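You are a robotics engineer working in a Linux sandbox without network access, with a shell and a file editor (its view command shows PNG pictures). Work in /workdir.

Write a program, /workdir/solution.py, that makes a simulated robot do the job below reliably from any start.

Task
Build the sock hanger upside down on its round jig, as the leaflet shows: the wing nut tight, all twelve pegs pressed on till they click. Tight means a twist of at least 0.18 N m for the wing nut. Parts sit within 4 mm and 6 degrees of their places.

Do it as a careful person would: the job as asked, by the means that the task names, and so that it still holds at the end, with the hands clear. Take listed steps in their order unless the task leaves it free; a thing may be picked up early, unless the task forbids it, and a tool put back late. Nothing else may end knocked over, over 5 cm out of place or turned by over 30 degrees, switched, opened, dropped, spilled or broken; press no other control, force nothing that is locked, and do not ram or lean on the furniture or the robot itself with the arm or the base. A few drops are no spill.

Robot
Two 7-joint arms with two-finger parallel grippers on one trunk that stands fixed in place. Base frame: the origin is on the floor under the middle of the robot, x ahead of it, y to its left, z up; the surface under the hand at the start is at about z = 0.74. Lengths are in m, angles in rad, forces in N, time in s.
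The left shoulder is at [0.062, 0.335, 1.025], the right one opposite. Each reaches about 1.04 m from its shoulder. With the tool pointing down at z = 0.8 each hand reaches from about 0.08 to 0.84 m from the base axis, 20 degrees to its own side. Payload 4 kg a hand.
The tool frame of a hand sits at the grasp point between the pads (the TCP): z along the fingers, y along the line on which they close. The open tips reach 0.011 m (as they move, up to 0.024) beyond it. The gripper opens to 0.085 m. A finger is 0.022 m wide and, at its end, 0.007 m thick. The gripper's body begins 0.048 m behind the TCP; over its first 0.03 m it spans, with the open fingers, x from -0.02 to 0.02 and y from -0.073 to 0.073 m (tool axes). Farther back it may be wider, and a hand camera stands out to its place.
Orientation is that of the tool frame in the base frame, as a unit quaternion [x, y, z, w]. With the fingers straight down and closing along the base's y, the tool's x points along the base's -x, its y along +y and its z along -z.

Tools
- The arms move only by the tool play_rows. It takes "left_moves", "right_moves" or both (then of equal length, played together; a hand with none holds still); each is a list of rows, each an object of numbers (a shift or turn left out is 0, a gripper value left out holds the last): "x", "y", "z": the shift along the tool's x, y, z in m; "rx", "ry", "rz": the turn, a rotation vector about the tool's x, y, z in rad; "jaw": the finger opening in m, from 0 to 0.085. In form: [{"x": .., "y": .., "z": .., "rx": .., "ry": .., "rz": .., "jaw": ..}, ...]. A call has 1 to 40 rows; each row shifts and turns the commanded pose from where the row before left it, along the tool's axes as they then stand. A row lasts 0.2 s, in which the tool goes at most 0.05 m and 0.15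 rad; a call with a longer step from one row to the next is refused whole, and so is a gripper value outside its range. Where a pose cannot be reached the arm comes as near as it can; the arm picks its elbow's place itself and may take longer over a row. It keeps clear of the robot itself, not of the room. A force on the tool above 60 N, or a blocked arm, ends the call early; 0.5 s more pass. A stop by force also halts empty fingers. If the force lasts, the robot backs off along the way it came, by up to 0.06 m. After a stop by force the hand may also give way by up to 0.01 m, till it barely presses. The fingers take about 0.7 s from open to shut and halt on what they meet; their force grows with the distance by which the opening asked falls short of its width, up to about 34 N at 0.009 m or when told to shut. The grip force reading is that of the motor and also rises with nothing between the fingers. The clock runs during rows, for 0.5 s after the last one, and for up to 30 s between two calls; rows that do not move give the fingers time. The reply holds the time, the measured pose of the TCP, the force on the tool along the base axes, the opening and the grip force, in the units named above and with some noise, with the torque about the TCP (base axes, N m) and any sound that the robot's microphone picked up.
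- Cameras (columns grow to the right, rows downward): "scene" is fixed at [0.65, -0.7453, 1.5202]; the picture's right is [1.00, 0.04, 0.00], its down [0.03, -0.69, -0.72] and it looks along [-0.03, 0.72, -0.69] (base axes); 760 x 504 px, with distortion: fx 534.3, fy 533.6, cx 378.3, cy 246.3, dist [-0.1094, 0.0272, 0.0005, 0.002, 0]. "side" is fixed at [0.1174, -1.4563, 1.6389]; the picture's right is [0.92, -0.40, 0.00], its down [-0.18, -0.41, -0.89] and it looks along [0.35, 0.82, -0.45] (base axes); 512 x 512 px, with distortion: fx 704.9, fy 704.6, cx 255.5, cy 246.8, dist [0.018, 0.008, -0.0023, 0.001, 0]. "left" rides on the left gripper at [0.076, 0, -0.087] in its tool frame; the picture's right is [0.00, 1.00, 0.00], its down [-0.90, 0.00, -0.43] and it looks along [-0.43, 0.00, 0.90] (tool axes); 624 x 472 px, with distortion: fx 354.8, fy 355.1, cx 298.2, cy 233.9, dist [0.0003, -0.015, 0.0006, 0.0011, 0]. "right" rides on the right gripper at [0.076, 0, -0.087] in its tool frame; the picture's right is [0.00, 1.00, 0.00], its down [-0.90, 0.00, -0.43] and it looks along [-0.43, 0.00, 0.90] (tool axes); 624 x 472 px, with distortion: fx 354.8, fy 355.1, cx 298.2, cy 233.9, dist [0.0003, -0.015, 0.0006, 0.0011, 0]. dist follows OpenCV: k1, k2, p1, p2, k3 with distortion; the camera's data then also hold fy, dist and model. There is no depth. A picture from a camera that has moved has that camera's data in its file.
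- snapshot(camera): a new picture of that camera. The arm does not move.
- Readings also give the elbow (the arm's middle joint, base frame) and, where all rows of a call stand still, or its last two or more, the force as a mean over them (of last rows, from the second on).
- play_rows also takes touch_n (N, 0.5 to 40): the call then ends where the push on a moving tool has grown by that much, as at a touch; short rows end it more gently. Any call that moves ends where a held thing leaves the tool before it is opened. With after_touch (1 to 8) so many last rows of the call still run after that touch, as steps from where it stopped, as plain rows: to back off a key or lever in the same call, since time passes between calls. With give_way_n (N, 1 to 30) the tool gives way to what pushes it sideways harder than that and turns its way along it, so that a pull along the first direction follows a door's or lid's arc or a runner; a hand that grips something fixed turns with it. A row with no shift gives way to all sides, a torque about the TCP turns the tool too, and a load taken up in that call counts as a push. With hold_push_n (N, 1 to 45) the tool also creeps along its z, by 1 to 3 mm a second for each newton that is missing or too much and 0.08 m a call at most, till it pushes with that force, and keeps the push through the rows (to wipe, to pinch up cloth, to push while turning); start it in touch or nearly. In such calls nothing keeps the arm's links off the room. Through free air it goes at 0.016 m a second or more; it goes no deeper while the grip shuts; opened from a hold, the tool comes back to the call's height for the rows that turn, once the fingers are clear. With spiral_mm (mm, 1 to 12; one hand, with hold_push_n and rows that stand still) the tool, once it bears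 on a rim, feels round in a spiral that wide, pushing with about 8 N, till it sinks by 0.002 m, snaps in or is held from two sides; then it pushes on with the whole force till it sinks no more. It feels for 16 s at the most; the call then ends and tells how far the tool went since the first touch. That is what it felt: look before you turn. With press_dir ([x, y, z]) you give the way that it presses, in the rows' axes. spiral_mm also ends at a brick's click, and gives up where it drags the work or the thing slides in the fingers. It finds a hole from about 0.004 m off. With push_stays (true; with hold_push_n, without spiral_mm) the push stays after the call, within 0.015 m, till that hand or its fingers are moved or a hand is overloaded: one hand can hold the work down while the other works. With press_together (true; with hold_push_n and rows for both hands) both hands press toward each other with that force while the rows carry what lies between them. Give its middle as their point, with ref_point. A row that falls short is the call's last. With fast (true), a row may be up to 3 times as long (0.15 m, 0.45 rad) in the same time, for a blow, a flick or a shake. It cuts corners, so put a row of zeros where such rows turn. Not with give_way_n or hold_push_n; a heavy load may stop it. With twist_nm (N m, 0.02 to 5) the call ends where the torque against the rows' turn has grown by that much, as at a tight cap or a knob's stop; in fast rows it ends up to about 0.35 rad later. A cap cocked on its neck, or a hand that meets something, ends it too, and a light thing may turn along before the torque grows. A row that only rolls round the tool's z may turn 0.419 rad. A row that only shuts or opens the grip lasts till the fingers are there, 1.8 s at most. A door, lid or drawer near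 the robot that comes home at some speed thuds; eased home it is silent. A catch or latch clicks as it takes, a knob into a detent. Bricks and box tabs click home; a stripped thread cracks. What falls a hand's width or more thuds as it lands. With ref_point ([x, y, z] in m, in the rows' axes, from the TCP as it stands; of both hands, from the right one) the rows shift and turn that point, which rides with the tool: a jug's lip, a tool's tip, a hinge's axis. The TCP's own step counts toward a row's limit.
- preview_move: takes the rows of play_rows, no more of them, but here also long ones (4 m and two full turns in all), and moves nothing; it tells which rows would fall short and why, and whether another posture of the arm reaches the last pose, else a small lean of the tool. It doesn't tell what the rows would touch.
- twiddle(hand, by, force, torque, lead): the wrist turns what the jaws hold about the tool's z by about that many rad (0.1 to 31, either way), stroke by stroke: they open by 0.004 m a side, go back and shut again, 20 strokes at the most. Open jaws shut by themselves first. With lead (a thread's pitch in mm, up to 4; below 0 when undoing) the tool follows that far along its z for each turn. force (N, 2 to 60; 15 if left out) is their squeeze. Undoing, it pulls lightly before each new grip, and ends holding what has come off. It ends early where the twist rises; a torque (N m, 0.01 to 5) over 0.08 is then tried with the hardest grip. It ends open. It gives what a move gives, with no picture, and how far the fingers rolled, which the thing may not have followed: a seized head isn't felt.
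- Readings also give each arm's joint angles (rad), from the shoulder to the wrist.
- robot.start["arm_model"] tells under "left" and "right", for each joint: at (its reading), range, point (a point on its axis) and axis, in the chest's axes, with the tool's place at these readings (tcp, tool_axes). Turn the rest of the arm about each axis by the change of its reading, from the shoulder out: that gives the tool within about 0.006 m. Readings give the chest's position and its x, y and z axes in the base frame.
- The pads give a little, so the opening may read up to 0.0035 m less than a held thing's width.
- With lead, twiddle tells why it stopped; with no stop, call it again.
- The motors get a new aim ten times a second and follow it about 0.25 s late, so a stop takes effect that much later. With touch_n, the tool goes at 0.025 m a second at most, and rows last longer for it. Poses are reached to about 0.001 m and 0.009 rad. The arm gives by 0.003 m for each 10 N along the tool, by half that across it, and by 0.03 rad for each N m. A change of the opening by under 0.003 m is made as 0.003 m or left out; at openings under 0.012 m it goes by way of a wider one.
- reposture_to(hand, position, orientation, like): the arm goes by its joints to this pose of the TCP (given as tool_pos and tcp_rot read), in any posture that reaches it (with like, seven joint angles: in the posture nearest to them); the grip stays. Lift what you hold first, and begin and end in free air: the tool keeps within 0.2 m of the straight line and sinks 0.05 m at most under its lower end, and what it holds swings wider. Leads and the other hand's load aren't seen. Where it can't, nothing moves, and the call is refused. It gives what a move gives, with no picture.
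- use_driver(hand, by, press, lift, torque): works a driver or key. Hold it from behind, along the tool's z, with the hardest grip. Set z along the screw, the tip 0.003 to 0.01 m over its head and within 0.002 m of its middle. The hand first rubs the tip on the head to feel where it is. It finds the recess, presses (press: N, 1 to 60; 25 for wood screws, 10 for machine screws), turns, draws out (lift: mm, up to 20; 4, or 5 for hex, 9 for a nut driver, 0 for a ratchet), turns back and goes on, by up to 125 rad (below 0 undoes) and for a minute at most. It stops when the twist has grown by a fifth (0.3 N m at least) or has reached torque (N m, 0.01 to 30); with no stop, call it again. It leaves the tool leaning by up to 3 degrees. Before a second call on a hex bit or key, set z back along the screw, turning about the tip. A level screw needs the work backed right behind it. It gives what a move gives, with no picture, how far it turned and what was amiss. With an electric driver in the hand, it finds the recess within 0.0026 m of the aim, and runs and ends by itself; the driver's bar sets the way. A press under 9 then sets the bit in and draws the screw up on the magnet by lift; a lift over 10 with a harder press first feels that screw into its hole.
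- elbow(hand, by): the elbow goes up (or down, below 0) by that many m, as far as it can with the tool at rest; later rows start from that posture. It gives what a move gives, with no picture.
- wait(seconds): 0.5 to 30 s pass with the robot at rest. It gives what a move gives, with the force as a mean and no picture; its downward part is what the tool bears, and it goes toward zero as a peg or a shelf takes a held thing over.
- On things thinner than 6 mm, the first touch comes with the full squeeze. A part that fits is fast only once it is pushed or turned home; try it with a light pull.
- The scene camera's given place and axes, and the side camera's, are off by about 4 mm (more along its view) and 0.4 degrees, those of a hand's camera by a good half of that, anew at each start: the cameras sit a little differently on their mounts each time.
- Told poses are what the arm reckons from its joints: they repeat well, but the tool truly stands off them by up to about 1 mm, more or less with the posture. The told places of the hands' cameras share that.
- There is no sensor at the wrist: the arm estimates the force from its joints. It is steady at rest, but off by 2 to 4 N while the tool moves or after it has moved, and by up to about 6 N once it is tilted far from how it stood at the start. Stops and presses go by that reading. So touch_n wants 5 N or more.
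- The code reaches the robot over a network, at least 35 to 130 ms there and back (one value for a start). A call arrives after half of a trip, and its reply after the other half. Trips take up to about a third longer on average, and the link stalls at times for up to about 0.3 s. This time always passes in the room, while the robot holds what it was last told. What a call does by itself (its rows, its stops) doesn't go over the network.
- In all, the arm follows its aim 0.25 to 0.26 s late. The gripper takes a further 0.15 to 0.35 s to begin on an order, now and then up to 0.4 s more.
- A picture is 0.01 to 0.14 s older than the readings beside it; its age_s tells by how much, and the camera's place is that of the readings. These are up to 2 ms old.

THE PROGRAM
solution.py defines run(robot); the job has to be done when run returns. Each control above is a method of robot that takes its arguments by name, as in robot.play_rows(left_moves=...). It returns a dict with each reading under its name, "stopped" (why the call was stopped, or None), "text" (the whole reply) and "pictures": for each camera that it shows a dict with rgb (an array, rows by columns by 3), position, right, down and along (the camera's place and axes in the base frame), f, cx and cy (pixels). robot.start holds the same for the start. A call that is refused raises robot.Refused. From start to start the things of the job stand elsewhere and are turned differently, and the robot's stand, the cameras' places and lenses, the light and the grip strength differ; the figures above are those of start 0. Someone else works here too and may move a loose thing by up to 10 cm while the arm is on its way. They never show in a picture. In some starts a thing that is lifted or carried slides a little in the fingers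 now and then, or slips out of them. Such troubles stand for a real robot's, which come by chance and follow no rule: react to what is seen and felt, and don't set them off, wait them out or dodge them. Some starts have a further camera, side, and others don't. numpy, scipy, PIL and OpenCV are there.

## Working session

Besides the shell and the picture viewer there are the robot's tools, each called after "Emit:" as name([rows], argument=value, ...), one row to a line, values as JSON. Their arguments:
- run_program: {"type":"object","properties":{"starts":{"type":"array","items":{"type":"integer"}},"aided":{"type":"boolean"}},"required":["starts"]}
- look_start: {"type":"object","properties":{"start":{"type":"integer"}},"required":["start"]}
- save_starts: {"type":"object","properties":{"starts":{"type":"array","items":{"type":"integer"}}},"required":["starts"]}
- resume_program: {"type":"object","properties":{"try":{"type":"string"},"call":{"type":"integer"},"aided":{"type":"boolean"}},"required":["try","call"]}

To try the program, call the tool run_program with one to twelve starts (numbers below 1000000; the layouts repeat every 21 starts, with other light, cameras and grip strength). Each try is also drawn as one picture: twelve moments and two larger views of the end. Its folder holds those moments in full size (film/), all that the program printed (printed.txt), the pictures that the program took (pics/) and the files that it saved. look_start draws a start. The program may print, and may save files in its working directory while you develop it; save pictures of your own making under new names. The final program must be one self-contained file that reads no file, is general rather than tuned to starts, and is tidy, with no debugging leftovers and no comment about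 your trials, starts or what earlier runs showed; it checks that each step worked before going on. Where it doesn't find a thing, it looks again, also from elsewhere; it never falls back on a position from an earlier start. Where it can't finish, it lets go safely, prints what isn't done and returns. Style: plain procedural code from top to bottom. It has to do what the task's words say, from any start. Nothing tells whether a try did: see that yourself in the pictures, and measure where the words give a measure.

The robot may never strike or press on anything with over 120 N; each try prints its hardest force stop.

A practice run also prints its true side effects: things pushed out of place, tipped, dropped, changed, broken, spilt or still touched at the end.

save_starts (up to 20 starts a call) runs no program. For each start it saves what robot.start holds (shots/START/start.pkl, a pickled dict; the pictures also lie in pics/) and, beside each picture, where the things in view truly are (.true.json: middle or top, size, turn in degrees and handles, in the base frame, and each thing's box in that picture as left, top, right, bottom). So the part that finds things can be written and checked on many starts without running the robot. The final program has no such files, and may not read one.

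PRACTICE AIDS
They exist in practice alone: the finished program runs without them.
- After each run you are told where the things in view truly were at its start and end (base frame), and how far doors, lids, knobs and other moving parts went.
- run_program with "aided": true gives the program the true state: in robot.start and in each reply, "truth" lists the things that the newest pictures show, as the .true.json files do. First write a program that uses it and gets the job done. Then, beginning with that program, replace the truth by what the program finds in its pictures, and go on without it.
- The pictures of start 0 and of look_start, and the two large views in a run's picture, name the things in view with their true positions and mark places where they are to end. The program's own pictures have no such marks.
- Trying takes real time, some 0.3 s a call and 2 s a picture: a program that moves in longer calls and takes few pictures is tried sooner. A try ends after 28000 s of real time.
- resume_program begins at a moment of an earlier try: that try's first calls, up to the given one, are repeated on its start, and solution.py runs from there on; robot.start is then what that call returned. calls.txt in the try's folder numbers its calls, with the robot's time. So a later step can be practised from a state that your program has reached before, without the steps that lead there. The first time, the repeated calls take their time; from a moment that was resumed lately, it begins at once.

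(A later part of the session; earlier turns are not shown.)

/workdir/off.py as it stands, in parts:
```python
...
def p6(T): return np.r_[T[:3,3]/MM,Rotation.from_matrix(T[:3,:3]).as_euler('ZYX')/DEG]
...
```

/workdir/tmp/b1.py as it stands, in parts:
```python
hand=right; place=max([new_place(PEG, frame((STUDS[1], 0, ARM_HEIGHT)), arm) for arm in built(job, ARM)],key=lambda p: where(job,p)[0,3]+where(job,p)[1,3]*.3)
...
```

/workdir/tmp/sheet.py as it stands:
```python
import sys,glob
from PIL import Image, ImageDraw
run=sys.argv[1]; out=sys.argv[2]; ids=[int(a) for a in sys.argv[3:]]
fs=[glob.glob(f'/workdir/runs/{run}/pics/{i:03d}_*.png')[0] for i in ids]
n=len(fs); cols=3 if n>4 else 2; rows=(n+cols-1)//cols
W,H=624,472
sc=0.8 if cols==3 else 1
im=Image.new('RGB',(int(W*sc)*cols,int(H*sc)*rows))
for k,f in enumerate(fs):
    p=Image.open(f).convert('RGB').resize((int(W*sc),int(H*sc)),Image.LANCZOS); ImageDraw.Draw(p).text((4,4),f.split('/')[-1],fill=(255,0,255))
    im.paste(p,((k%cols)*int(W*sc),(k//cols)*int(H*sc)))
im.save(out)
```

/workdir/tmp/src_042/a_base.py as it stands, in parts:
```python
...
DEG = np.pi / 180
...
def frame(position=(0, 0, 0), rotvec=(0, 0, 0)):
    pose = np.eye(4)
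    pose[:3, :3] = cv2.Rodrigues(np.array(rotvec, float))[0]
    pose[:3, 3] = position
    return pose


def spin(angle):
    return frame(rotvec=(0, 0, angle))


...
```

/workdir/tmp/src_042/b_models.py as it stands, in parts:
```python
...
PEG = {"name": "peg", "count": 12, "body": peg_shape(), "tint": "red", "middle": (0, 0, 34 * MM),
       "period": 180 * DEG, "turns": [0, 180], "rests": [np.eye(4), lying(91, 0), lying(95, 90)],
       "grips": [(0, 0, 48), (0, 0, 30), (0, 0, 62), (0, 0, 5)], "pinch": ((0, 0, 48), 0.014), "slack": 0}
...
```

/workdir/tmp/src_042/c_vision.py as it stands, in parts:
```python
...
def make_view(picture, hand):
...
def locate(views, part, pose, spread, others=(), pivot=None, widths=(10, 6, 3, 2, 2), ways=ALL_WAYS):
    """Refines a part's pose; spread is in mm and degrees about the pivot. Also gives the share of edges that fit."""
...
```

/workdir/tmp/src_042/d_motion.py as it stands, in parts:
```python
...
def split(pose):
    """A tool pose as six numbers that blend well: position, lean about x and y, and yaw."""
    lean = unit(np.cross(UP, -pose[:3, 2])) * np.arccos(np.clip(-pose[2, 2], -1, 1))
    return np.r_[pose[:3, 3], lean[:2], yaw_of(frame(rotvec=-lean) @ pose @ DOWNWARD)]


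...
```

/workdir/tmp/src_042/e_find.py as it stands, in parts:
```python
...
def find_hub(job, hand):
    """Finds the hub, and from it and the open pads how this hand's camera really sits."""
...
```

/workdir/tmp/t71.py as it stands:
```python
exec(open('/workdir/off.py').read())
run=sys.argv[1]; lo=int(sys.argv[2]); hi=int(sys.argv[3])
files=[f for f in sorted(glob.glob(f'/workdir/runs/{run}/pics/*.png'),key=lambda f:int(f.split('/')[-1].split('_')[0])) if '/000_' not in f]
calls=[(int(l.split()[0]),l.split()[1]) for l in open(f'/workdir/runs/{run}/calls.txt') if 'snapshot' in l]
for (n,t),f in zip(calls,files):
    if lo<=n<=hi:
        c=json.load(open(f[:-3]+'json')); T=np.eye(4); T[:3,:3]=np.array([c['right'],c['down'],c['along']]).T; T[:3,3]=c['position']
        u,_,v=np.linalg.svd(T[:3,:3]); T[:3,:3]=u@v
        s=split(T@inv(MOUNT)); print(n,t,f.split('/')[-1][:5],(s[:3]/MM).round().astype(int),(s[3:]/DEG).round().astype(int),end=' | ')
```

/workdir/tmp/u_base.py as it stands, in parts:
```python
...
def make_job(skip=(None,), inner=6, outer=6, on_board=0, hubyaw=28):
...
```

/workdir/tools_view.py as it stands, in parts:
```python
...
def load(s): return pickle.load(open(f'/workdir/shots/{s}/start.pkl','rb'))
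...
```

Emit:
run_program(starts=[122,123,124,125,126,127,128,129,130,131,132,133])

```text
start 122: the program ran to its end; ended at 1286 s after 650 calls; force stops 0; side effects: none; picture: runs/046_start122/film.png
truly, at the start (base frame, m): hanger arm middle [0.534, 0.227, 0.75], turned 80.0 degrees; hanger arm middle [0.592, 0.249, 0.75], turned 94.0 degrees; hanger arm middle [0.637, 0.293, 0.75], turned 85.0 degrees; hanger arm middle [0.674, 0.249, 0.75], turned 91.0 degrees; hanger arm middle [0.715, 0.302, 0.75], turned 84.0 degrees; hanger arm middle [0.846, 0.299, 0.75], turned 69.0 degrees; hub cover middle [0.775, -0.2, 0.744], turned -103.0 degrees; hanger peg middle [0.555, -0.218, 0.784], turned -90.0 degrees; hanger peg middle [0.555, -0.266, 0.784], turned -90.0 degrees; hanger peg middle [0.555, -0.314, 0.784], turned -90.0 degrees; hanger peg middle [0.555, -0.362, 0.784], turned -90.0 degrees; hanger peg middle [0.61, -0.218, 0.784], turned -90.0 degrees; hanger peg middle [0.61, -0.266, 0.784], turned -90.0 degrees; hanger peg middle [0.61, -0.314, 0.784], turned -90.0 degrees; hanger peg middle [0.61, -0.362, 0.784], turned -90.0 degrees; hanger peg middle [0.665, -0.218, 0.784], turned -90.0 degrees
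truly, at the end (base frame, m): hanger arm middle [0.758, 0.036, 0.833], turned 27.0 degrees; hanger arm middle [0.689, 0.08, 0.833], turned 87.0 degrees; hanger arm middle [0.682, -0.082, 0.833], turned -92.0 degrees; hanger arm middle [0.754, -0.045, 0.833], turned -32.0 degrees; hanger arm middle [0.612, -0.038, 0.833], turned -153.0 degrees; hanger arm middle [0.616, 0.044, 0.833], turned 147.0 degrees; hub cover middle [0.684, -0.001, 0.838], turned -46.0 degrees; hanger peg middle [0.756, -0.046, 0.868], turned 147.0 degrees; hanger peg middle [0.61, -0.039, 0.868], turned 27.0 degrees; hanger peg middle [0.8, -0.074, 0.868], turned -33.0 degrees; hanger peg middle [0.564, -0.063, 0.868], turned -153.0 degrees; hanger peg middle [0.689, 0.082, 0.868], turned 87.0 degrees; hanger peg middle [0.682, -0.085, 0.868], turned 88.0 degrees; hanger peg middle [0.692, 0.134, 0.868], turned -92.0 degrees; hanger peg middle [0.68, -0.137, 0.868], turned 87.0 degrees; hanger peg middle [0.76, 0.037, 0.868], turned 27.0 degrees

start 123: the program ran to its end; ended at 1353 s after 717 calls; force stops 0; side effects: none; picture: runs/046_start123/film.png
truly, at the start (base frame, m): hanger arm middle [0.529, 0.298, 0.75], turned 84.0 degrees; hanger arm middle [0.584, 0.292, 0.75], turned 90.0 degrees; hanger arm middle [0.621, 0.295, 0.75], turned 94.0 degrees; hanger arm middle [0.675, 0.243, 0.75], turned 83.0 degrees; hanger arm middle [0.723, 0.246, 0.75], turned 91.0 degrees; hanger arm middle [0.768, 0.252, 0.75], turned 91.0 degrees; hub cover middle [0.801, -0.236, 0.744], turned -90.0 degrees; hanger peg middle [0.555, -0.218, 0.784], turned -90.0 degrees; hanger peg middle [0.555, -0.266, 0.784], turned -90.0 degrees; hanger peg middle [0.555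, -0.314, 0.784], turned -90.0 degrees; hanger peg middle [0.555, -0.362, 0.784], turned -90.0 degrees; hanger peg middle [0.61, -0.218, 0.784], turned -90.0 degrees; hanger peg middle [0.61, -0.266, 0.784], turned -90.0 degrees; hanger peg middle [0.61, -0.314, 0.784], turned -90.0 degrees; hanger peg middle [0.61, -0.362, 0.784], turned -90.0 degrees; hanger peg middle [0.665, -0.218, 0.784], turned -90.0 degrees
truly, at the end (base frame, m): hanger arm middle [0.612, -0.038, 0.833], turned -153.0 degrees; hanger arm middle [0.682, -0.083, 0.833], turned -93.0 degrees; hanger arm middle [0.758, 0.036, 0.833], turned 27.0 degrees; hanger arm middle [0.689, 0.081, 0.833], turned 87.0 degrees; hanger arm middle [0.754, -0.046, 0.833], turned -33.0 degrees; hanger arm middle [0.617, 0.044, 0.833], turned 146.0 degrees; hub cover middle [0.685, 0.0, 0.838], turned -61.0 degrees; hanger peg middle [0.755, -0.047, 0.868], turned 147.0 degrees; hanger peg middle [0.61, -0.039, 0.868], turned -154.0 degrees; hanger peg middle [0.799, -0.075, 0.868], turned 147.0 degrees; hanger peg middle [0.564, -0.063, 0.868], turned 27.0 degrees; hanger peg middle [0.689, 0.083, 0.868], turned -92.0 degrees; hanger peg middle [0.681, -0.085, 0.868], turned -93.0 degrees; hanger peg middle [0.691, 0.135, 0.868], turned 87.0 degrees; hanger peg middle [0.679, -0.137, 0.868], turned 87.0 degrees; hanger peg middle [0.76, 0.037, 0.868], turned 27.0 degrees

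start 124: the program ran to its end; ended at 1621 s after 849 calls; force stops 0; side effects: none; picture: runs/046_start124/film.png
truly, at the start (base frame, m): hanger arm middle [0.528, 0.202, 0.75], turned 102.0 degrees; hanger arm middle [0.585, 0.319, 0.75], turned 92.0 degrees; hanger arm middle [0.64, 0.288, 0.75], turned 89.0 degrees; hanger arm middle [0.689, 0.24, 0.75], turned 90.0 degrees; hanger arm middle [0.832, 0.276, 0.75], turned 109.0 degrees; hanger arm middle [0.728, 0.305, 0.75], turned 82.0 degrees; hub cover middle [0.838, -0.097, 0.744], turned -70.0 degrees; hanger peg middle [0.555, -0.218, 0.784], turned -90.0 degrees; hanger peg middle [0.555, -0.266, 0.784], turned -90.0 degrees; hanger peg middle [0.555, -0.314, 0.784], turned -90.0 degrees; hanger peg middle [0.555, -0.362, 0.784], turned -90.0 degrees; hanger peg middle [0.61, -0.218, 0.784], turned -90.0 degrees; hanger peg middle [0.61, -0.266, 0.784], turned -90.0 degrees; hanger peg middle [0.61, -0.314, 0.784], turned -90.0 degrees; hanger peg middle [0.61, -0.362, 0.784], turned -90.0 degrees; hanger peg middle [0.665, -0.218, 0.784], turned -90.0 degrees
truly, at the end (base frame, m): hanger arm middle [0.614, -0.04, 0.833], turned -151.0 degrees; hanger arm middle [0.756, 0.042, 0.833], turned 30.0 degrees; hanger arm middle [0.615, 0.042, 0.833], turned 149.0 degrees; hanger arm middle [0.685, 0.082, 0.833], turned 90.0 degrees; hanger arm middle [0.684, -0.081, 0.833], turned -91.0 degrees; hanger arm middle [0.756, -0.041, 0.833], turned -31.0 degrees; hub cover middle [0.685, 0.001, 0.838], turned 12.0 degrees; hanger peg middle [0.685, 0.084, 0.868], turned 90.0 degrees; hanger peg middle [0.612, -0.041, 0.868], turned 29.0 degrees; hanger peg middle [0.686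, 0.136, 0.868], turned 91.0 degrees; hanger peg middle [0.566, -0.067, 0.868], turned -151.0 degrees; hanger peg middle [0.757, -0.042, 0.868], turned 149.0 degrees; hanger peg middle [0.613, 0.043, 0.868], turned -31.0 degrees; hanger peg middle [0.802, -0.069, 0.868], turned -31.0 degrees; hanger peg middle [0.568, 0.07, 0.868], turned -31.0 degrees; hanger peg middle [0.758, 0.043, 0.868], turned -148.0 degrees

start 125: the program ran to its end; ended at 1541 s after 790 calls; force stops 0; side effects: none; picture: runs/046_start125/film.png
truly, at the start (base frame, m): hanger arm middle [0.541, 0.209, 0.75], turned 86.0 degrees; hanger arm middle [0.585, 0.232, 0.75], turned 83.0 degrees; hanger arm middle [0.636, 0.255, 0.75], turned 96.0 degrees; hanger arm middle [0.685, 0.232, 0.75], turned 83.0 degrees; hanger arm middle [0.74, 0.233, 0.75], turned 86.0 degrees; hanger arm middle [0.778, 0.285, 0.75], turned 89.0 degrees; hub cover middle [0.832, -0.254, 0.744], turned -86.0 degrees; hanger peg middle [0.555, -0.218, 0.784], turned -90.0 degrees; hanger peg middle [0.555, -0.266, 0.784], turned -90.0 degrees; hanger peg middle [0.555, -0.314, 0.784], turned -90.0 degrees; hanger peg middle [0.555, -0.362, 0.784], turned -90.0 degrees; hanger peg middle [0.61, -0.218, 0.784], turned -90.0 degrees; hanger peg middle [0.61, -0.266, 0.784], turned -90.0 degrees; hanger peg middle [0.61, -0.314, 0.784], turned -90.0 degrees; hanger peg middle [0.61, -0.362, 0.784], turned -90.0 degrees; hanger peg middle [0.665, -0.218, 0.784], turned -90.0 degrees
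truly, at the end (base frame, m): hanger arm middle [0.753, -0.048, 0.833], turned -34.0 degrees; hanger arm middle [0.69, 0.079, 0.833], turned 86.0 degrees; hanger arm middle [0.758, 0.034, 0.833], turned 26.0 degrees; hanger arm middle [0.681, -0.084, 0.833], turned -93.0 degrees; hanger arm middle [0.612, -0.039, 0.833], turned -153.0 degrees; hanger arm middle [0.617, 0.043, 0.833], turned 147.0 degrees; hub cover middle [0.684, -0.002, 0.838], turned -29.0 degrees; hanger peg middle [0.754, -0.049, 0.868], turned -34.0 degrees; hanger peg middle [0.61, -0.04, 0.868], turned -153.0 degrees; hanger peg middle [0.798, -0.078, 0.868], turned 146.0 degrees; hanger peg middle [0.563, -0.063, 0.868], turned -153.0 degrees; hanger peg middle [0.69, 0.081, 0.868], turned -92.0 degrees; hanger peg middle [0.681, -0.086, 0.868], turned -93.0 degrees; hanger peg middle [0.693, 0.133, 0.868], turned 87.0 degrees; hanger peg middle [0.678, -0.138, 0.868], turned 87.0 degrees; hanger peg middle [0.76, 0.035, 0.868], turned 26.0 degrees

start 126: the program ran to its end; ended at 2049 s after 903 calls; force stops 0; side effects: none; picture: runs/046_start126/film.png
truly, at the start (base frame, m): hanger arm middle [0.512, 0.276, 0.75], turned 88.0 degrees; hanger arm middle [0.566, 0.163, 0.75], turned 110.0 degrees; hanger arm middle [0.628, 0.294, 0.75], turned 83.0 degrees; hanger arm middle [0.686, 0.257, 0.75], turned 86.0 degrees; hanger arm middle [0.844, 0.207, 0.75], turned 98.0 degrees; hanger arm middle [0.788, 0.227, 0.75], turned 87.0 degrees; hub cover middle [0.765, -0.194, 0.744], turned -100.0 degrees; hanger peg middle [0.555, -0.218, 0.784], turned -90.0 degrees; hanger peg middle [0.555, -0.266, 0.784], turned -90.0 degrees; hanger peg middle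 [0.555, -0.314, 0.784], turned -90.0 degrees; hanger peg middle [0.555, -0.362, 0.784], turned -90.0 degrees; hanger peg middle [0.61, -0.218, 0.784], turned -90.0 degrees; hanger peg middle [0.61, -0.266, 0.784], turned -90.0 degrees; hanger peg middle [0.61, -0.314, 0.784], turned -90.0 degrees; hanger peg middle [0.61, -0.362, 0.784], turned -90.0 degrees; hanger peg middle [0.665, -0.218, 0.784], turned -90.0 degrees
truly, at the end (base frame, m): hanger arm middle [0.759, 0.038, 0.833], turned 26.0 degrees; hanger arm middle [0.69, 0.083, 0.833], turned 86.0 degrees; hanger arm middle [0.753, -0.044, 0.833], turned -34.0 degrees; hanger arm middle [0.612, -0.035, 0.833], turned -153.0 degrees; hanger arm middle [0.68, -0.08, 0.833], turned -93.0 degrees; hanger arm middle [0.617, 0.048, 0.833], turned 146.0 degrees; hub cover middle [0.686, 0.002, 0.838], turned -46.0 degrees; hanger peg middle [0.755, -0.045, 0.868], turned 146.0 degrees; hanger peg middle [0.61, -0.036, 0.868], turned -152.0 degrees; hanger peg middle [0.694, 0.137, 0.868], turned -93.0 degrees; hanger peg middle [0.676, -0.134, 0.869], turned 86.0 degrees; hanger peg middle [0.69, 0.085, 0.868], turned -94.0 degrees; hanger peg middle [0.68, -0.082, 0.868], turned 86.0 degrees; hanger peg middle [0.564, -0.06, 0.869], turned -152.0 degrees; hanger peg middle [0.572, 0.078, 0.868], turned -33.0 degrees; hanger peg middle [0.761, 0.039, 0.868], turned -153.0 degrees

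start 127: the program ran to its end; ended at 1439 s after 754 calls; force stops 0; side effects: none; picture: runs/046_start127/film.png
truly, at the start (base frame, m): hanger arm middle [0.53, 0.277, 0.75], turned 83.0 degrees; hanger arm middle [0.592, 0.237, 0.75], turned 93.0 degrees; hanger arm middle [0.631, 0.308, 0.75], turned 84.0 degrees; hanger arm middle [0.688, 0.231, 0.75], turned 87.0 degrees; hanger arm middle [0.723, 0.25, 0.75], turned 89.0 degrees; hanger arm middle [0.778, 0.25, 0.75], turned 89.0 degrees; hub cover middle [0.759, -0.192, 0.744], turned -67.0 degrees; hanger peg middle [0.555, -0.218, 0.784], turned -90.0 degrees; hanger peg middle [0.555, -0.266, 0.784], turned -90.0 degrees; hanger peg middle [0.555, -0.314, 0.784], turned -90.0 degrees; hanger peg middle [0.555, -0.362, 0.784], turned -90.0 degrees; hanger peg middle [0.61, -0.218, 0.784], turned -90.0 degrees; hanger peg middle [0.61, -0.266, 0.784], turned -90.0 degrees; hanger peg middle [0.61, -0.314, 0.784], turned -90.0 degrees; hanger peg middle [0.61, -0.362, 0.784], turned -90.0 degrees; hanger peg middle [0.665, -0.218, 0.784], turned -90.0 degrees
truly, at the end (base frame, m): hanger arm middle [0.614, -0.038, 0.833], turned -151.0 degrees; hanger arm middle [0.687, 0.083, 0.833], turned 89.0 degrees; hanger arm middle [0.683, -0.08, 0.833], turned -92.0 degrees; hanger arm middle [0.755, -0.042, 0.833], turned -31.0 degrees; hanger arm middle [0.757, 0.04, 0.833], turned 28.0 degrees; hanger arm middle [0.615, 0.044, 0.833], turned 149.0 degrees; hub cover middle [0.685, 0.001, 0.838], turned 12.0 degrees; hanger peg middle [0.757, -0.043, 0.868], turned -31.0 degrees; hanger peg middle [0.612, -0.039, 0.868], turned -151.0 degrees; hanger peg middle [0.688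, 0.137, 0.868], turned 89.0 degrees; hanger peg middle [0.569, 0.072, 0.868], turned 150.0 degrees; hanger peg middle [0.687, 0.085, 0.868], turned -92.0 degrees; hanger peg middle [0.614, 0.045, 0.868], turned -31.0 degrees; hanger peg middle [0.801, -0.07, 0.868], turned -32.0 degrees; hanger peg middle [0.681, -0.134, 0.868], turned -91.0 degrees; hanger peg middle [0.759, 0.041, 0.868], turned 27.0 degrees

start 128: the program ran to its end; ended at 1167 s after 642 calls; force stops 0; side effects: none; picture: runs/046_start128/film.png
truly, at the start (base frame, m): hanger arm middle [0.518, 0.228, 0.75], turned 86.0 degrees; hanger arm middle [0.573, 0.322, 0.75], turned 78.0 degrees; hanger arm middle [0.628, 0.229, 0.75], turned 94.0 degrees; hanger arm middle [0.68, 0.275, 0.75], turned 96.0 degrees; hanger arm middle [0.812, 0.186, 0.75], turned 87.0 degrees; hanger arm middle [0.754, 0.213, 0.75], turned 88.0 degrees; hub cover middle [0.838, -0.168, 0.744], turned -75.0 degrees; hanger peg middle [0.555, -0.218, 0.784], turned -90.0 degrees; hanger peg middle [0.555, -0.266, 0.784], turned -90.0 degrees; hanger peg middle [0.555, -0.314, 0.784], turned -90.0 degrees; hanger peg middle [0.555, -0.362, 0.784], turned -90.0 degrees; hanger peg middle [0.61, -0.218, 0.784], turned -90.0 degrees; hanger peg middle [0.61, -0.266, 0.784], turned -90.0 degrees; hanger peg middle [0.61, -0.314, 0.784], turned -90.0 degrees; hanger peg middle [0.61, -0.362, 0.784], turned -90.0 degrees; hanger peg middle [0.665, -0.218, 0.784], turned -90.0 degrees
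truly, at the end (base frame, m): hanger arm middle [0.756, 0.04, 0.833], turned 28.0 degrees; hanger arm middle [0.683, -0.08, 0.833], turned -91.0 degrees; hanger arm middle [0.754, -0.041, 0.833], turned -32.0 degrees; hanger arm middle [0.686, 0.083, 0.833], turned 89.0 degrees; hanger arm middle [0.615, 0.045, 0.833], turned 148.0 degrees; hanger arm middle [0.613, -0.039, 0.833], turned -150.0 degrees; hub cover middle [0.684, 0.001, 0.838], turned -110.0 degrees; hanger peg middle [0.755, -0.042, 0.868], turned 148.0 degrees; hanger peg middle [0.611, -0.04, 0.868], turned -150.0 degrees; hanger peg middle [0.8, -0.07, 0.868], turned 148.0 degrees; hanger peg middle [0.569, 0.074, 0.868], turned 148.0 degrees; hanger peg middle [0.686, 0.085, 0.868], turned -91.0 degrees; hanger peg middle [0.683, -0.082, 0.868], turned -91.0 degrees; hanger peg middle [0.803, 0.066, 0.868], turned -151.0 degrees; hanger peg middle [0.682, -0.134, 0.868], turned 89.0 degrees; hanger peg middle [0.758, 0.041, 0.868], turned -151.0 degrees

start 129: the program ran to its end; ended at 1370 s after 711 calls; force stops 0; side effects: none; picture: runs/046_start129/film.png
truly, at the start (base frame, m): hanger arm middle [0.515, 0.312, 0.75], turned 90.0 degrees; hanger arm middle [0.568, 0.305, 0.75], turned 83.0 degrees; hanger arm middle [0.616, 0.309, 0.75], turned 89.0 degrees; hanger arm middle [0.67, 0.318, 0.75], turned 83.0 degrees; hanger arm middle [0.831, 0.271, 0.75], turned 105.0 degrees; hanger arm middle [0.745, 0.285, 0.75], turned 70.0 degrees; hub cover middle [0.737, -0.178, 0.744], turned -65.0 degrees; hanger peg middle [0.555, -0.218, 0.784], turned -90.0 degrees; hanger peg middle [0.555, -0.266, 0.784], turned -90.0 degrees; hanger peg middle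 [0.555, -0.314, 0.784], turned -90.0 degrees; hanger peg middle [0.555, -0.362, 0.784], turned -90.0 degrees; hanger peg middle [0.61, -0.218, 0.784], turned -90.0 degrees; hanger peg middle [0.61, -0.266, 0.784], turned -90.0 degrees; hanger peg middle [0.61, -0.314, 0.784], turned -90.0 degrees; hanger peg middle [0.61, -0.362, 0.784], turned -90.0 degrees; hanger peg middle [0.665, -0.218, 0.784], turned -90.0 degrees
truly, at the end (base frame, m): hanger arm middle [0.613, -0.039, 0.833], turned -151.0 degrees; hanger arm middle [0.685, 0.082, 0.833], turned 89.0 degrees; hanger arm middle [0.756, 0.04, 0.833], turned 29.0 degrees; hanger arm middle [0.684, -0.082, 0.833], turned -90.0 degrees; hanger arm middle [0.615, 0.043, 0.833], turned 149.0 degrees; hanger arm middle [0.755, -0.041, 0.833], turned -30.0 degrees; hub cover middle [0.684, 0.001, 0.838], turned -129.0 degrees; hanger peg middle [0.757, -0.042, 0.868], turned 150.0 degrees; hanger peg middle [0.611, -0.04, 0.868], turned -151.0 degrees; hanger peg middle [0.686, 0.136, 0.868], turned 89.0 degrees; hanger peg middle [0.568, 0.071, 0.869], turned -31.0 degrees; hanger peg middle [0.685, 0.084, 0.868], turned -90.0 degrees; hanger peg middle [0.613, 0.044, 0.868], turned -31.0 degrees; hanger peg middle [0.802, -0.068, 0.868], turned 149.0 degrees; hanger peg middle [0.565, -0.065, 0.868], turned -151.0 degrees; hanger peg middle [0.758, 0.041, 0.868], turned 29.0 degrees

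start 130: the program ran to its end; ended at 1213 s after 650 calls; force stops 0; side effects: none; picture: runs/046_start130/film.png
truly, at the start (base frame, m): hanger arm middle [0.54, 0.295, 0.75], turned 90.0 degrees; hanger arm middle [0.589, 0.293, 0.75], turned 85.0 degrees; hanger arm middle [0.636, 0.302, 0.75], turned 85.0 degrees; hanger arm middle [0.687, 0.317, 0.75], turned 89.0 degrees; hanger arm middle [0.731, 0.326, 0.75], turned 85.0 degrees; hanger arm middle [0.811, 0.302, 0.75], turned 72.0 degrees; hub cover middle [0.82, -0.169, 0.744], turned -90.0 degrees; hanger peg middle [0.555, -0.218, 0.784], turned -90.0 degrees; hanger peg middle [0.555, -0.266, 0.784], turned -90.0 degrees; hanger peg middle [0.555, -0.314, 0.784], turned -90.0 degrees; hanger peg middle [0.555, -0.362, 0.784], turned -90.0 degrees; hanger peg middle [0.61, -0.218, 0.784], turned -90.0 degrees; hanger peg middle [0.61, -0.266, 0.784], turned -90.0 degrees; hanger peg middle [0.61, -0.314, 0.784], turned -90.0 degrees; hanger peg middle [0.61, -0.362, 0.784], turned -90.0 degrees; hanger peg middle [0.665, -0.218, 0.784], turned -90.0 degrees
truly, at the end (base frame, m): hanger arm middle [0.687, 0.083, 0.833], turned 89.0 degrees; hanger arm middle [0.758, 0.04, 0.833], turned 27.0 degrees; hanger arm middle [0.754, -0.042, 0.833], turned -31.0 degrees; hanger arm middle [0.682, -0.08, 0.833], turned -92.0 degrees; hanger arm middle [0.612, -0.036, 0.833], turned -153.0 degrees; hanger arm middle [0.616, 0.045, 0.833], turned 148.0 degrees; hub cover middle [0.685, 0.001, 0.838], turned -125.0 degrees; hanger peg middle [0.756, -0.043, 0.868], turned 142.0 degrees; hanger peg middle [0.61, -0.037, 0.868], turned 27.0 degrees; hanger peg middle [0.8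, -0.07, 0.868], turned 149.0 degrees; hanger peg middle [0.564, -0.061, 0.868], turned -153.0 degrees; hanger peg middle [0.687, 0.085, 0.868], turned -91.0 degrees; hanger peg middle [0.682, -0.082, 0.868], turned 89.0 degrees; hanger peg middle [0.688, 0.138, 0.868], turned 89.0 degrees; hanger peg middle [0.681, -0.134, 0.868], turned -93.0 degrees; hanger peg middle [0.76, 0.041, 0.868], turned 27.0 degrees

start 131: the program ran to its end; ended at 1192 s after 684 calls; force stops 0; side effects: none; picture: runs/046_start131/film.png
truly, at the start (base frame, m): hanger arm middle [0.526, 0.302, 0.75], turned 80.0 degrees; hanger arm middle [0.59, 0.33, 0.75], turned 92.0 degrees; hanger arm middle [0.637, 0.245, 0.75], turned 86.0 degrees; hanger arm middle [0.685, 0.294, 0.75], turned 93.0 degrees; hanger arm middle [0.743, 0.271, 0.75], turned 89.0 degrees; hanger arm middle [0.841, 0.308, 0.75], turned 90.0 degrees; hub cover middle [0.763, -0.203, 0.744], turned -103.0 degrees; hanger peg middle [0.555, -0.218, 0.784], turned -90.0 degrees; hanger peg middle [0.555, -0.266, 0.784], turned -90.0 degrees; hanger peg middle [0.555, -0.314, 0.784], turned -90.0 degrees; hanger peg middle [0.555, -0.362, 0.784], turned -90.0 degrees; hanger peg middle [0.61, -0.218, 0.784], turned -90.0 degrees; hanger peg middle [0.61, -0.266, 0.784], turned -90.0 degrees; hanger peg middle [0.61, -0.314, 0.784], turned -90.0 degrees; hanger peg middle [0.61, -0.362, 0.784], turned -90.0 degrees; hanger peg middle [0.665, -0.218, 0.784], turned -90.0 degrees
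truly, at the end (base frame, m): hanger arm middle [0.758, 0.036, 0.833], turned 28.0 degrees; hanger arm middle [0.682, -0.084, 0.833], turned -92.0 degrees; hanger arm middle [0.688, 0.08, 0.833], turned 88.0 degrees; hanger arm middle [0.755, -0.046, 0.833], turned -32.0 degrees; hanger arm middle [0.614, -0.041, 0.833], turned -151.0 degrees; hanger arm middle [0.616, 0.041, 0.833], turned 148.0 degrees; hub cover middle [0.685, -0.003, 0.838], turned -19.0 degrees; hanger peg middle [0.756, -0.047, 0.868], turned 148.0 degrees; hanger peg middle [0.612, -0.042, 0.868], turned -151.0 degrees; hanger peg middle [0.8, -0.075, 0.868], turned 147.0 degrees; hanger peg middle [0.566, -0.068, 0.868], turned -151.0 degrees; hanger peg middle [0.688, 0.082, 0.868], turned -91.0 degrees; hanger peg middle [0.682, -0.085, 0.868], turned 87.0 degrees; hanger peg middle [0.69, 0.134, 0.868], turned -91.0 degrees; hanger peg middle [0.68, -0.138, 0.868], turned 88.0 degrees; hanger peg middle [0.76, 0.037, 0.868], turned -151.0 degrees

start 132: the program ran to its end; ended at 1371 s after 708 calls; force stops 0; side effects: none; picture: runs/046_start132/film.png
truly, at the start (base frame, m): hanger arm middle [0.54, 0.312, 0.75], turned 89.0 degrees; hanger arm middle [0.584, 0.286, 0.75], turned 91.0 degrees; hanger arm middle [0.627, 0.301, 0.75], turned 86.0 degrees; hanger arm middle [0.684, 0.302, 0.75], turned 94.0 degrees; hanger arm middle [0.825, 0.249, 0.75], turned 97.0 degrees; hanger arm middle [0.744, 0.207, 0.75], turned 91.0 degrees; hub cover middle [0.782, -0.239, 0.744], turned -97.0 degrees; hanger peg middle [0.555, -0.218, 0.784], turned -90.0 degrees; hanger peg middle [0.555, -0.266, 0.784], turned -90.0 degrees; hanger peg middle [0.555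, -0.314, 0.784], turned -90.0 degrees; hanger peg middle [0.555, -0.362, 0.784], turned -90.0 degrees; hanger peg middle [0.61, -0.218, 0.784], turned -90.0 degrees; hanger peg middle [0.61, -0.266, 0.784], turned -90.0 degrees; hanger peg middle [0.61, -0.314, 0.784], turned -90.0 degrees; hanger peg middle [0.61, -0.362, 0.784], turned -90.0 degrees; hanger peg middle [0.665, -0.218, 0.784], turned -90.0 degrees
truly, at the end (base frame, m): hanger arm middle [0.682, -0.083, 0.833], turned -92.0 degrees; hanger arm middle [0.754, -0.046, 0.833], turned -33.0 degrees; hanger arm middle [0.758, 0.035, 0.833], turned 26.0 degrees; hanger arm middle [0.613, -0.039, 0.833], turned -153.0 degrees; hanger arm middle [0.617, 0.044, 0.833], turned 146.0 degrees; hanger arm middle [0.689, 0.08, 0.833], turned 87.0 degrees; hub cover middle [0.686, -0.001, 0.838], turned -42.0 degrees; hanger peg middle [0.755, -0.047, 0.868], turned -33.0 degrees; hanger peg middle [0.611, -0.04, 0.868], turned -152.0 degrees; hanger peg middle [0.799, -0.076, 0.868], turned -33.0 degrees; hanger peg middle [0.564, -0.064, 0.868], turned 27.0 degrees; hanger peg middle [0.689, 0.082, 0.868], turned -91.0 degrees; hanger peg middle [0.682, -0.085, 0.868], turned 88.0 degrees; hanger peg middle [0.692, 0.134, 0.868], turned 88.0 degrees; hanger peg middle [0.68, -0.137, 0.868], turned -93.0 degrees; hanger peg middle [0.76, 0.036, 0.868], turned -154.0 degrees

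start 133: the program ran to its end; ended at 1081 s after 600 calls; force stops 0; side effects: none; picture: runs/046_start133/film.png
truly, at the start (base frame, m): hanger arm middle [0.518, 0.2, 0.75], turned 96.0 degrees; hanger arm middle [0.587, 0.227, 0.75], turned 90.0 degrees; hanger arm middle [0.633, 0.304, 0.75], turned 98.0 degrees; hanger arm middle [0.69, 0.199, 0.75], turned 87.0 degrees; hanger arm middle [0.732, 0.205, 0.75], turned 93.0 degrees; hanger arm middle [0.843, 0.28, 0.75], turned 96.0 degrees; hub cover middle [0.75, -0.22, 0.744], turned -110.0 degrees; hanger peg middle [0.555, -0.218, 0.784], turned -90.0 degrees; hanger peg middle [0.555, -0.266, 0.784], turned -90.0 degrees; hanger peg middle [0.555, -0.314, 0.784], turned -90.0 degrees; hanger peg middle [0.555, -0.362, 0.784], turned -90.0 degrees; hanger peg middle [0.61, -0.218, 0.784], turned -90.0 degrees; hanger peg middle [0.61, -0.266, 0.784], turned -90.0 degrees; hanger peg middle [0.61, -0.314, 0.784], turned -90.0 degrees; hanger peg middle [0.61, -0.362, 0.784], turned -90.0 degrees; hanger peg middle [0.665, -0.218, 0.784], turned -90.0 degrees
truly, at the end (base frame, m): hanger arm middle [0.755, -0.043, 0.833], turned -31.0 degrees; hanger arm middle [0.616, 0.042, 0.833], turned 147.0 degrees; hanger arm middle [0.757, 0.038, 0.833], turned 29.0 degrees; hanger arm middle [0.688, 0.08, 0.833], turned 88.0 degrees; hanger arm middle [0.614, -0.041, 0.833], turned -151.0 degrees; hanger arm middle [0.684, -0.084, 0.833], turned -91.0 degrees; hub cover middle [0.686, -0.002, 0.838], turned -32.0 degrees; hanger peg middle [0.688, 0.082, 0.868], turned -91.0 degrees; hanger peg middle [0.612, -0.042, 0.869], turned -151.0 degrees; hanger peg middle [0.69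, 0.134, 0.868], turned 88.0 degrees; hanger peg middle [0.566, -0.068, 0.868], turned 29.0 degrees; hanger peg middle [0.757, -0.044, 0.868], turned -31.0 degrees; hanger peg middle [0.614, 0.044, 0.868], turned 148.0 degrees; hanger peg middle [0.801, -0.071, 0.868], turned 149.0 degrees; hanger peg middle [0.57, 0.072, 0.868], turned -32.0 degrees; hanger peg middle [0.759, 0.039, 0.868], turned 29.0 degrees
```

```bash
cd /workdir && cat runs/046_start1*/printed.txt | wc -c && python - <<'E'
import glob
from PIL import Image, ImageDraw
im=Image.new('RGB',(416*4,315*3))
for k,d in enumerate(sorted(glob.glob('/workdir/runs/046_start*'))):
    f=sorted(glob.glob(d+'/film/*.png'))[-1]; p=Image.open(f).convert('RGB'); 
    p=p.resize((416,315),Image.LANCZOS); ImageDraw.Draw(p).text((4,4),d[-3:],fill=(255,0,255)); im.paste(p,((k%4)*416,(k//4)*315))
im.save('tmp/s1.png')
E
python tmp/t71.py 046_start130 300 650
```

```text
0
311 618.2 353_r [625  38 953] [-12 -19 148] | 313 624.1 355_r [683 -71 951] [ 22  -1 -92] | 325 645.5 368_r [626  37 952] [-11 -18 148] | 327 651.4 370_r [683 -70 952] [ 22  -1 -92] | 339 674.7 383_r [626  39 953] [-12 -19 147] | 341 680.7 385_r [683 -69 951] [ 22  -1 -92] | 348 694.9 392_r [626  39 952] [-12 -18 148] | 350 700.7 394_r [683 -68 952] [ 22  -1 -92] | 357 714.6 402_r [627  40 953] [-12 -19 148] | 359 720.4 404_r [683 -67 951] [ 22  -1 -92] | 366 735.1 411_r [623  43 951] [-11 -19 149] | 368 740.9 413_r [683 -67 952] [ 22  -1 -92] | 371 744.8 417_r [686   3 868] [  0   0 -90] | 383 761.9 429_r [686   3 869] [   0    0 -158] | 385 765.9 431_r [625  40 951] [-12 -19 148] | 387 771.7 433_r [682 -68 952] [ 22  -1 -92] | 389 780.7 435_r [ 667 -191  865] [-25   1  89] | 398 798.5 445_r [755  39 943] [  11  -22 -153] | 400 800.4 447_r [756  38 922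] [  11  -22 -153] | 409 812.1 456_r [744  33 931] [  11  -23 -153] | 411 816.5 458_r [ 612 -245  865] [ 25   1 -88] | 420 830.6 468_r [688  82 949] [ 25  -1 -92] | 422 832.5 470_r [689  80 923] [ 25  -1 -92] | 432 845.8 480_r [687  68 931] [ 25  -1 -92] | 434 849.6 482_r [ 556 -252  862] [ 32   0 -90] | 443 867.9 491_r [751 -41 942] [-18 -26 146] | 445 869.9 494_r [750 -39 920] [-17 -27 147] | 447 871.6 496_r [750 -38 921] [-17 -27 147] | 457 884.8 506_r [737 -29 928] [-17 -28 148] | 459 891.0 508_r [ 667 -281  868] [ 15   0 -89] | 468 908.6 517_r [611  49 944] [ -8 -13 148] | 470 910.7 519_r [611  49 922] [ -8 -13 148] | 477 919.6 527_r [604  55 933] [ -8 -13 148] | 479 923.7 529_r [ 612 -249  868] [-15   0  90] | 488 942.0 538_r [682 -84 942] [ 15  -1 -92] | 490 944.1 540_r [681 -83 923] [ 15  -1 -92] | 498 954.4 548_r [682 -90 933] [ 15   0 -92] | 500 961.8 550_r [ 555 -250  869] [-15   0  91] | 509 979.2 560_r [606 -37 973] [   7  -13 -153] | 511 981.7 562_r [606 -36 921] [   7  -14 -154] | 520 993.9 571_r [600 -40 932] [   7  -14 -154] | 522 1000.2 573_r [ 666 -279  862] [-32  -1  91] | 531 1018.6 583_r [800  65 980] [  16  -28 -151] | 533 1021.0 585_r [801  62 921] [  15  -28 -153] | 542 1032.5 594_r [787  55 929] [  15  -29 -153] | 544 1039.1 596_r [ 612 -274  859] [-38   0  90] | 553 1060.1 605_r [691 132 977] [ 38  -1 -92] | 555 1062.3 607_r [690 133 921] [ 38  -1 -92] | 563 1072.4 616_r [690 113 928] [ 38  -1 -91] | 565 1077.0 618_r [ 556 -353  859] [ 38   1 -88] | 574 1095.8 627_r [793 -67 942] [-20 -32 147] | 576 1097.7 629_r [793 -66 921] [-20 -32 147] | 578 1099.4 631_r [792 -66 920] [-20 -32 147] | 587 1111.2 640_r [777 -54 926] [-20 -33 148] | 589 1115.7 642_r [ 667 -346  869] [-15   0  89] | 598 1132.2 652_r [567  78 978] [ -8 -13 147] | 600 1134.8 654_r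 [567  76 923] [ -8 -13 148] | 602 1136.7 656_r [568  77 922] [ -8 -13 148] | 608 1144.3 662_r [560  82 934] [ -8 -13 147] | 610 1150.4 664_r [ 613 -377  866] [ 15   0 -89] | 619 1164.0 673_r [ 683 -137  942] [ 15   0 -91] | 621 1166.3 675_r [ 681 -138  923] [ 15   0 -92] | 628 1175.4 682_r [ 681 -145  935] [ 15  -1 -92] | 630 1179.1 684_r [ 556 -378  867] [ 15   0 -91] | 639 1195.8 694_r [563 -62 944] [   7  -13 -153] | 641 1198.1 696_r [560 -63 923] [   7  -13 -152] | 649 1208.5 704_r [554 -66 933] [   7  -14 -153] | 
```

View /workdir/tmp/s1.png

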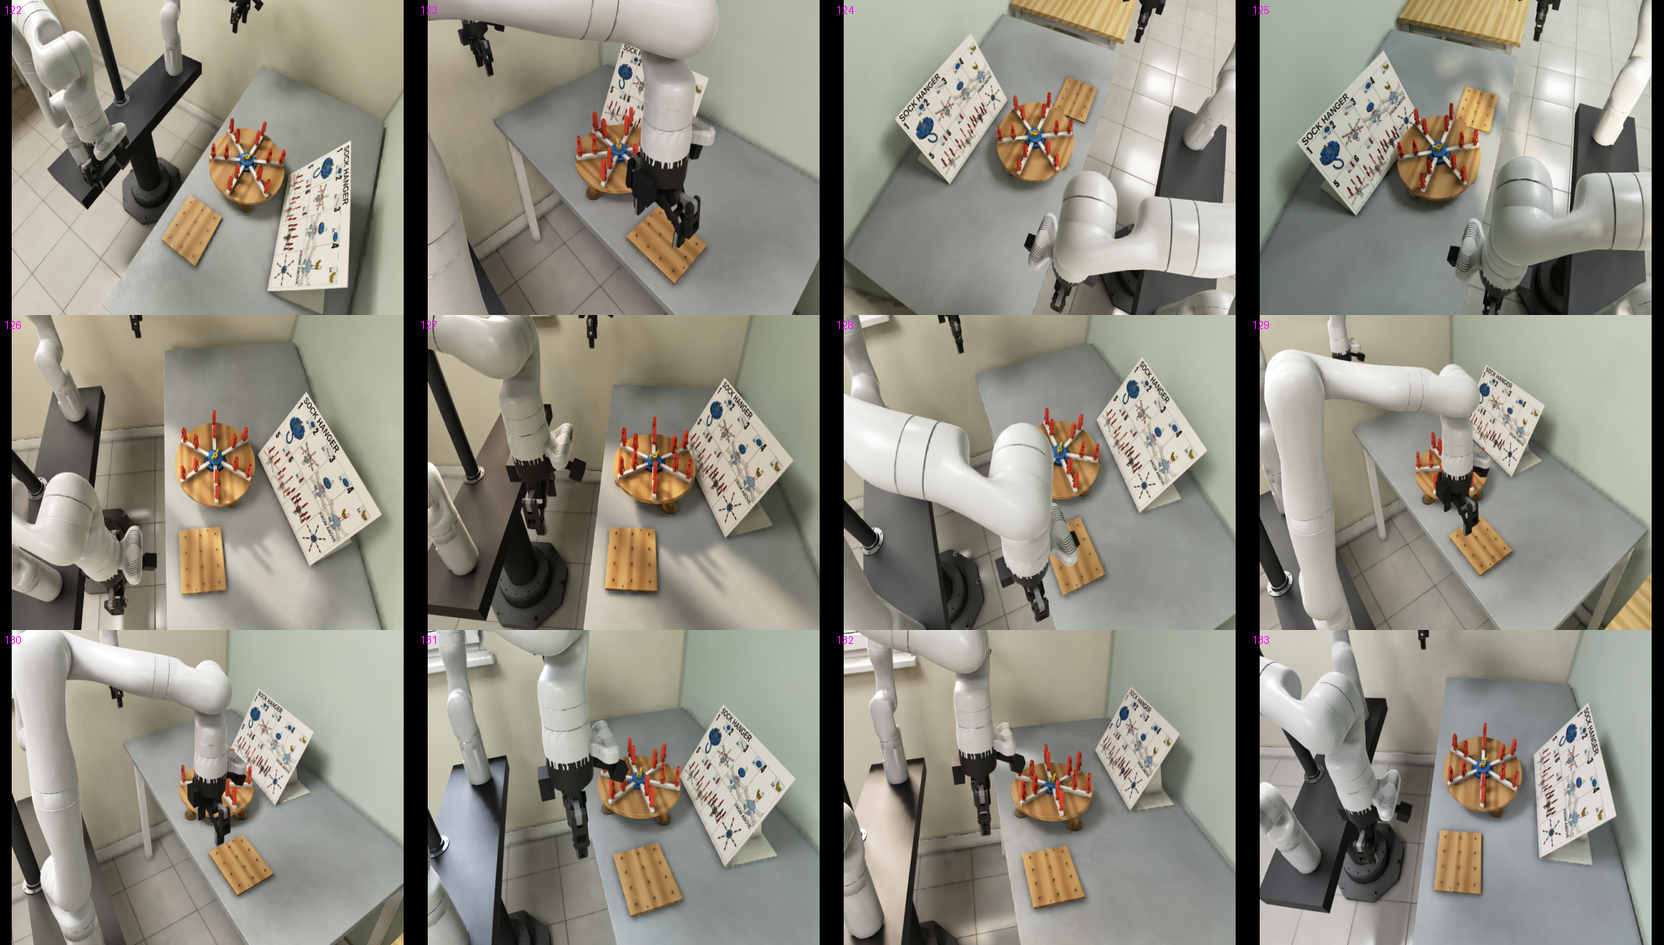

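```bash
cd /workdir && python tmp/sheet.py 046_start130 tmp/s1.png 496 506 631 640; sed -n '447,458p' runs/046_start130/calls.txt | tr '\n' ';'; cat > tmp/t79.py <<'E'
exec(open('/workdir/tmp/u_base.py').read())
from PIL import Image
run='046_start130'
def pic(i):
    f=glob.glob(f'/workdir/runs/{run}/pics/{i:03d}_*.png')[0]
    c=json.load(open(f[:-3]+'json')); c['rgb']=np.array(Image.open(f).convert('RGB')); return c
ids=sorted(int(f.split('/')[-1][:3]) for f in glob.glob(f'/workdir/runs/{run}/pics/*_right.png'))[1:]
job,arms=make_job(inner=0,outer=0); hand=job['right']; hand['opening']=0.085
it=iter(ids)
def look_from(*a,**k): return make_view(pic(next(it)),hand)
j2=dict(job,built=[]); find_hub(j2,hand)
hand['opening']=0.028
for i in (506,517,527,560,571,627,631,640,652,662,694,704):
    v=make_view(pic(i),hand)
    r=[locate([v],PEG,frame((0.756,-0.043,0.8337))@spin(y*DEG),(1.5,1.5,1,1,1,6)) for y in (149,142)]
    print(i,[(p6(p)[:4].round(1),round(s,2)) for p,s in r])
E
python tmp/t79.py
```

```text
447 871.6 s snapshot;448 873.9 s play_rows;449 875.2 s play_rows;450 876.6 s play_rows;451 878.0 s play_rows;452 879.3 s play_rows;453 880.7 s play_rows;454 882.2 s play_rows;455 883.4 s play_rows;456 884.7 s play_rows;457 884.8 s snapshot;458 891.0 s play_rows;506 [(array([757.1, -41.3, 834. , 148.6]), np.float64(0.95)), (array([757.1, -41.4, 834. , 148.5]), np.float64(0.95))]
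517 [(array([756. , -43. , 833.7, 149. ]), np.float64(0.0)), (array([756. , -43. , 833.7, 142. ]), np.float64(0.0))]
527 [(array([756. , -43. , 833.7, 149. ]), np.float64(0.0)), (array([756. , -43. , 833.7, 142. ]), np.float64(0.0))]
560 [(array([756.8, -41.7, 833.7, 148.6]), np.float64(0.99)), (array([756.7, -41.7, 833.7, 148.1]), np.float64(0.94))]
571 [(array([757.2, -42.1, 833.9, 149.5]), np.float64(0.89)), (array([757.2, -42.1, 833.9, 142.2]), np.float64(0.91))]
627 [(array([755.9, -43.1, 833.8, 148.3]), np.float64(0.99)), (array([756.2, -42.7, 833.9, 146.4]), np.float64(0.99))]
631 [(array([755.8, -43.7, 833.8, 149.6]), np.float64(0.99)), (array([756.2, -43. , 833.8, 144.8]), np.float64(0.99))]
640 [(array([756.5, -42.6, 834.1, 148.3]), np.float64(0.96)), (array([756.6, -42.5, 834.1, 148.1]), np.float64(0.96))]
652 [(array([756. , -43. , 833.7, 149. ]), np.float64(0.0)), (array([756. , -43. , 833.7, 142. ]), np.float64(0.0))]
662 [(array([756. , -43. , 833.7, 149. ]), np.float64(0.0)), (array([756. , -43. , 833.7, 142. ]), np.float64(0.0))]
694 [(array([756. , -43. , 833.7, 149. ]), np.float64(0.0)), (array([756. , -43. , 833.7, 142. ]), np.float64(0.0))]
704 [(array([756. , -43. , 833.7, 149. ]), np.float64(0.0)), (array([756. , -43. , 833.7, 142. ]), np.float64(0.0))]
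```

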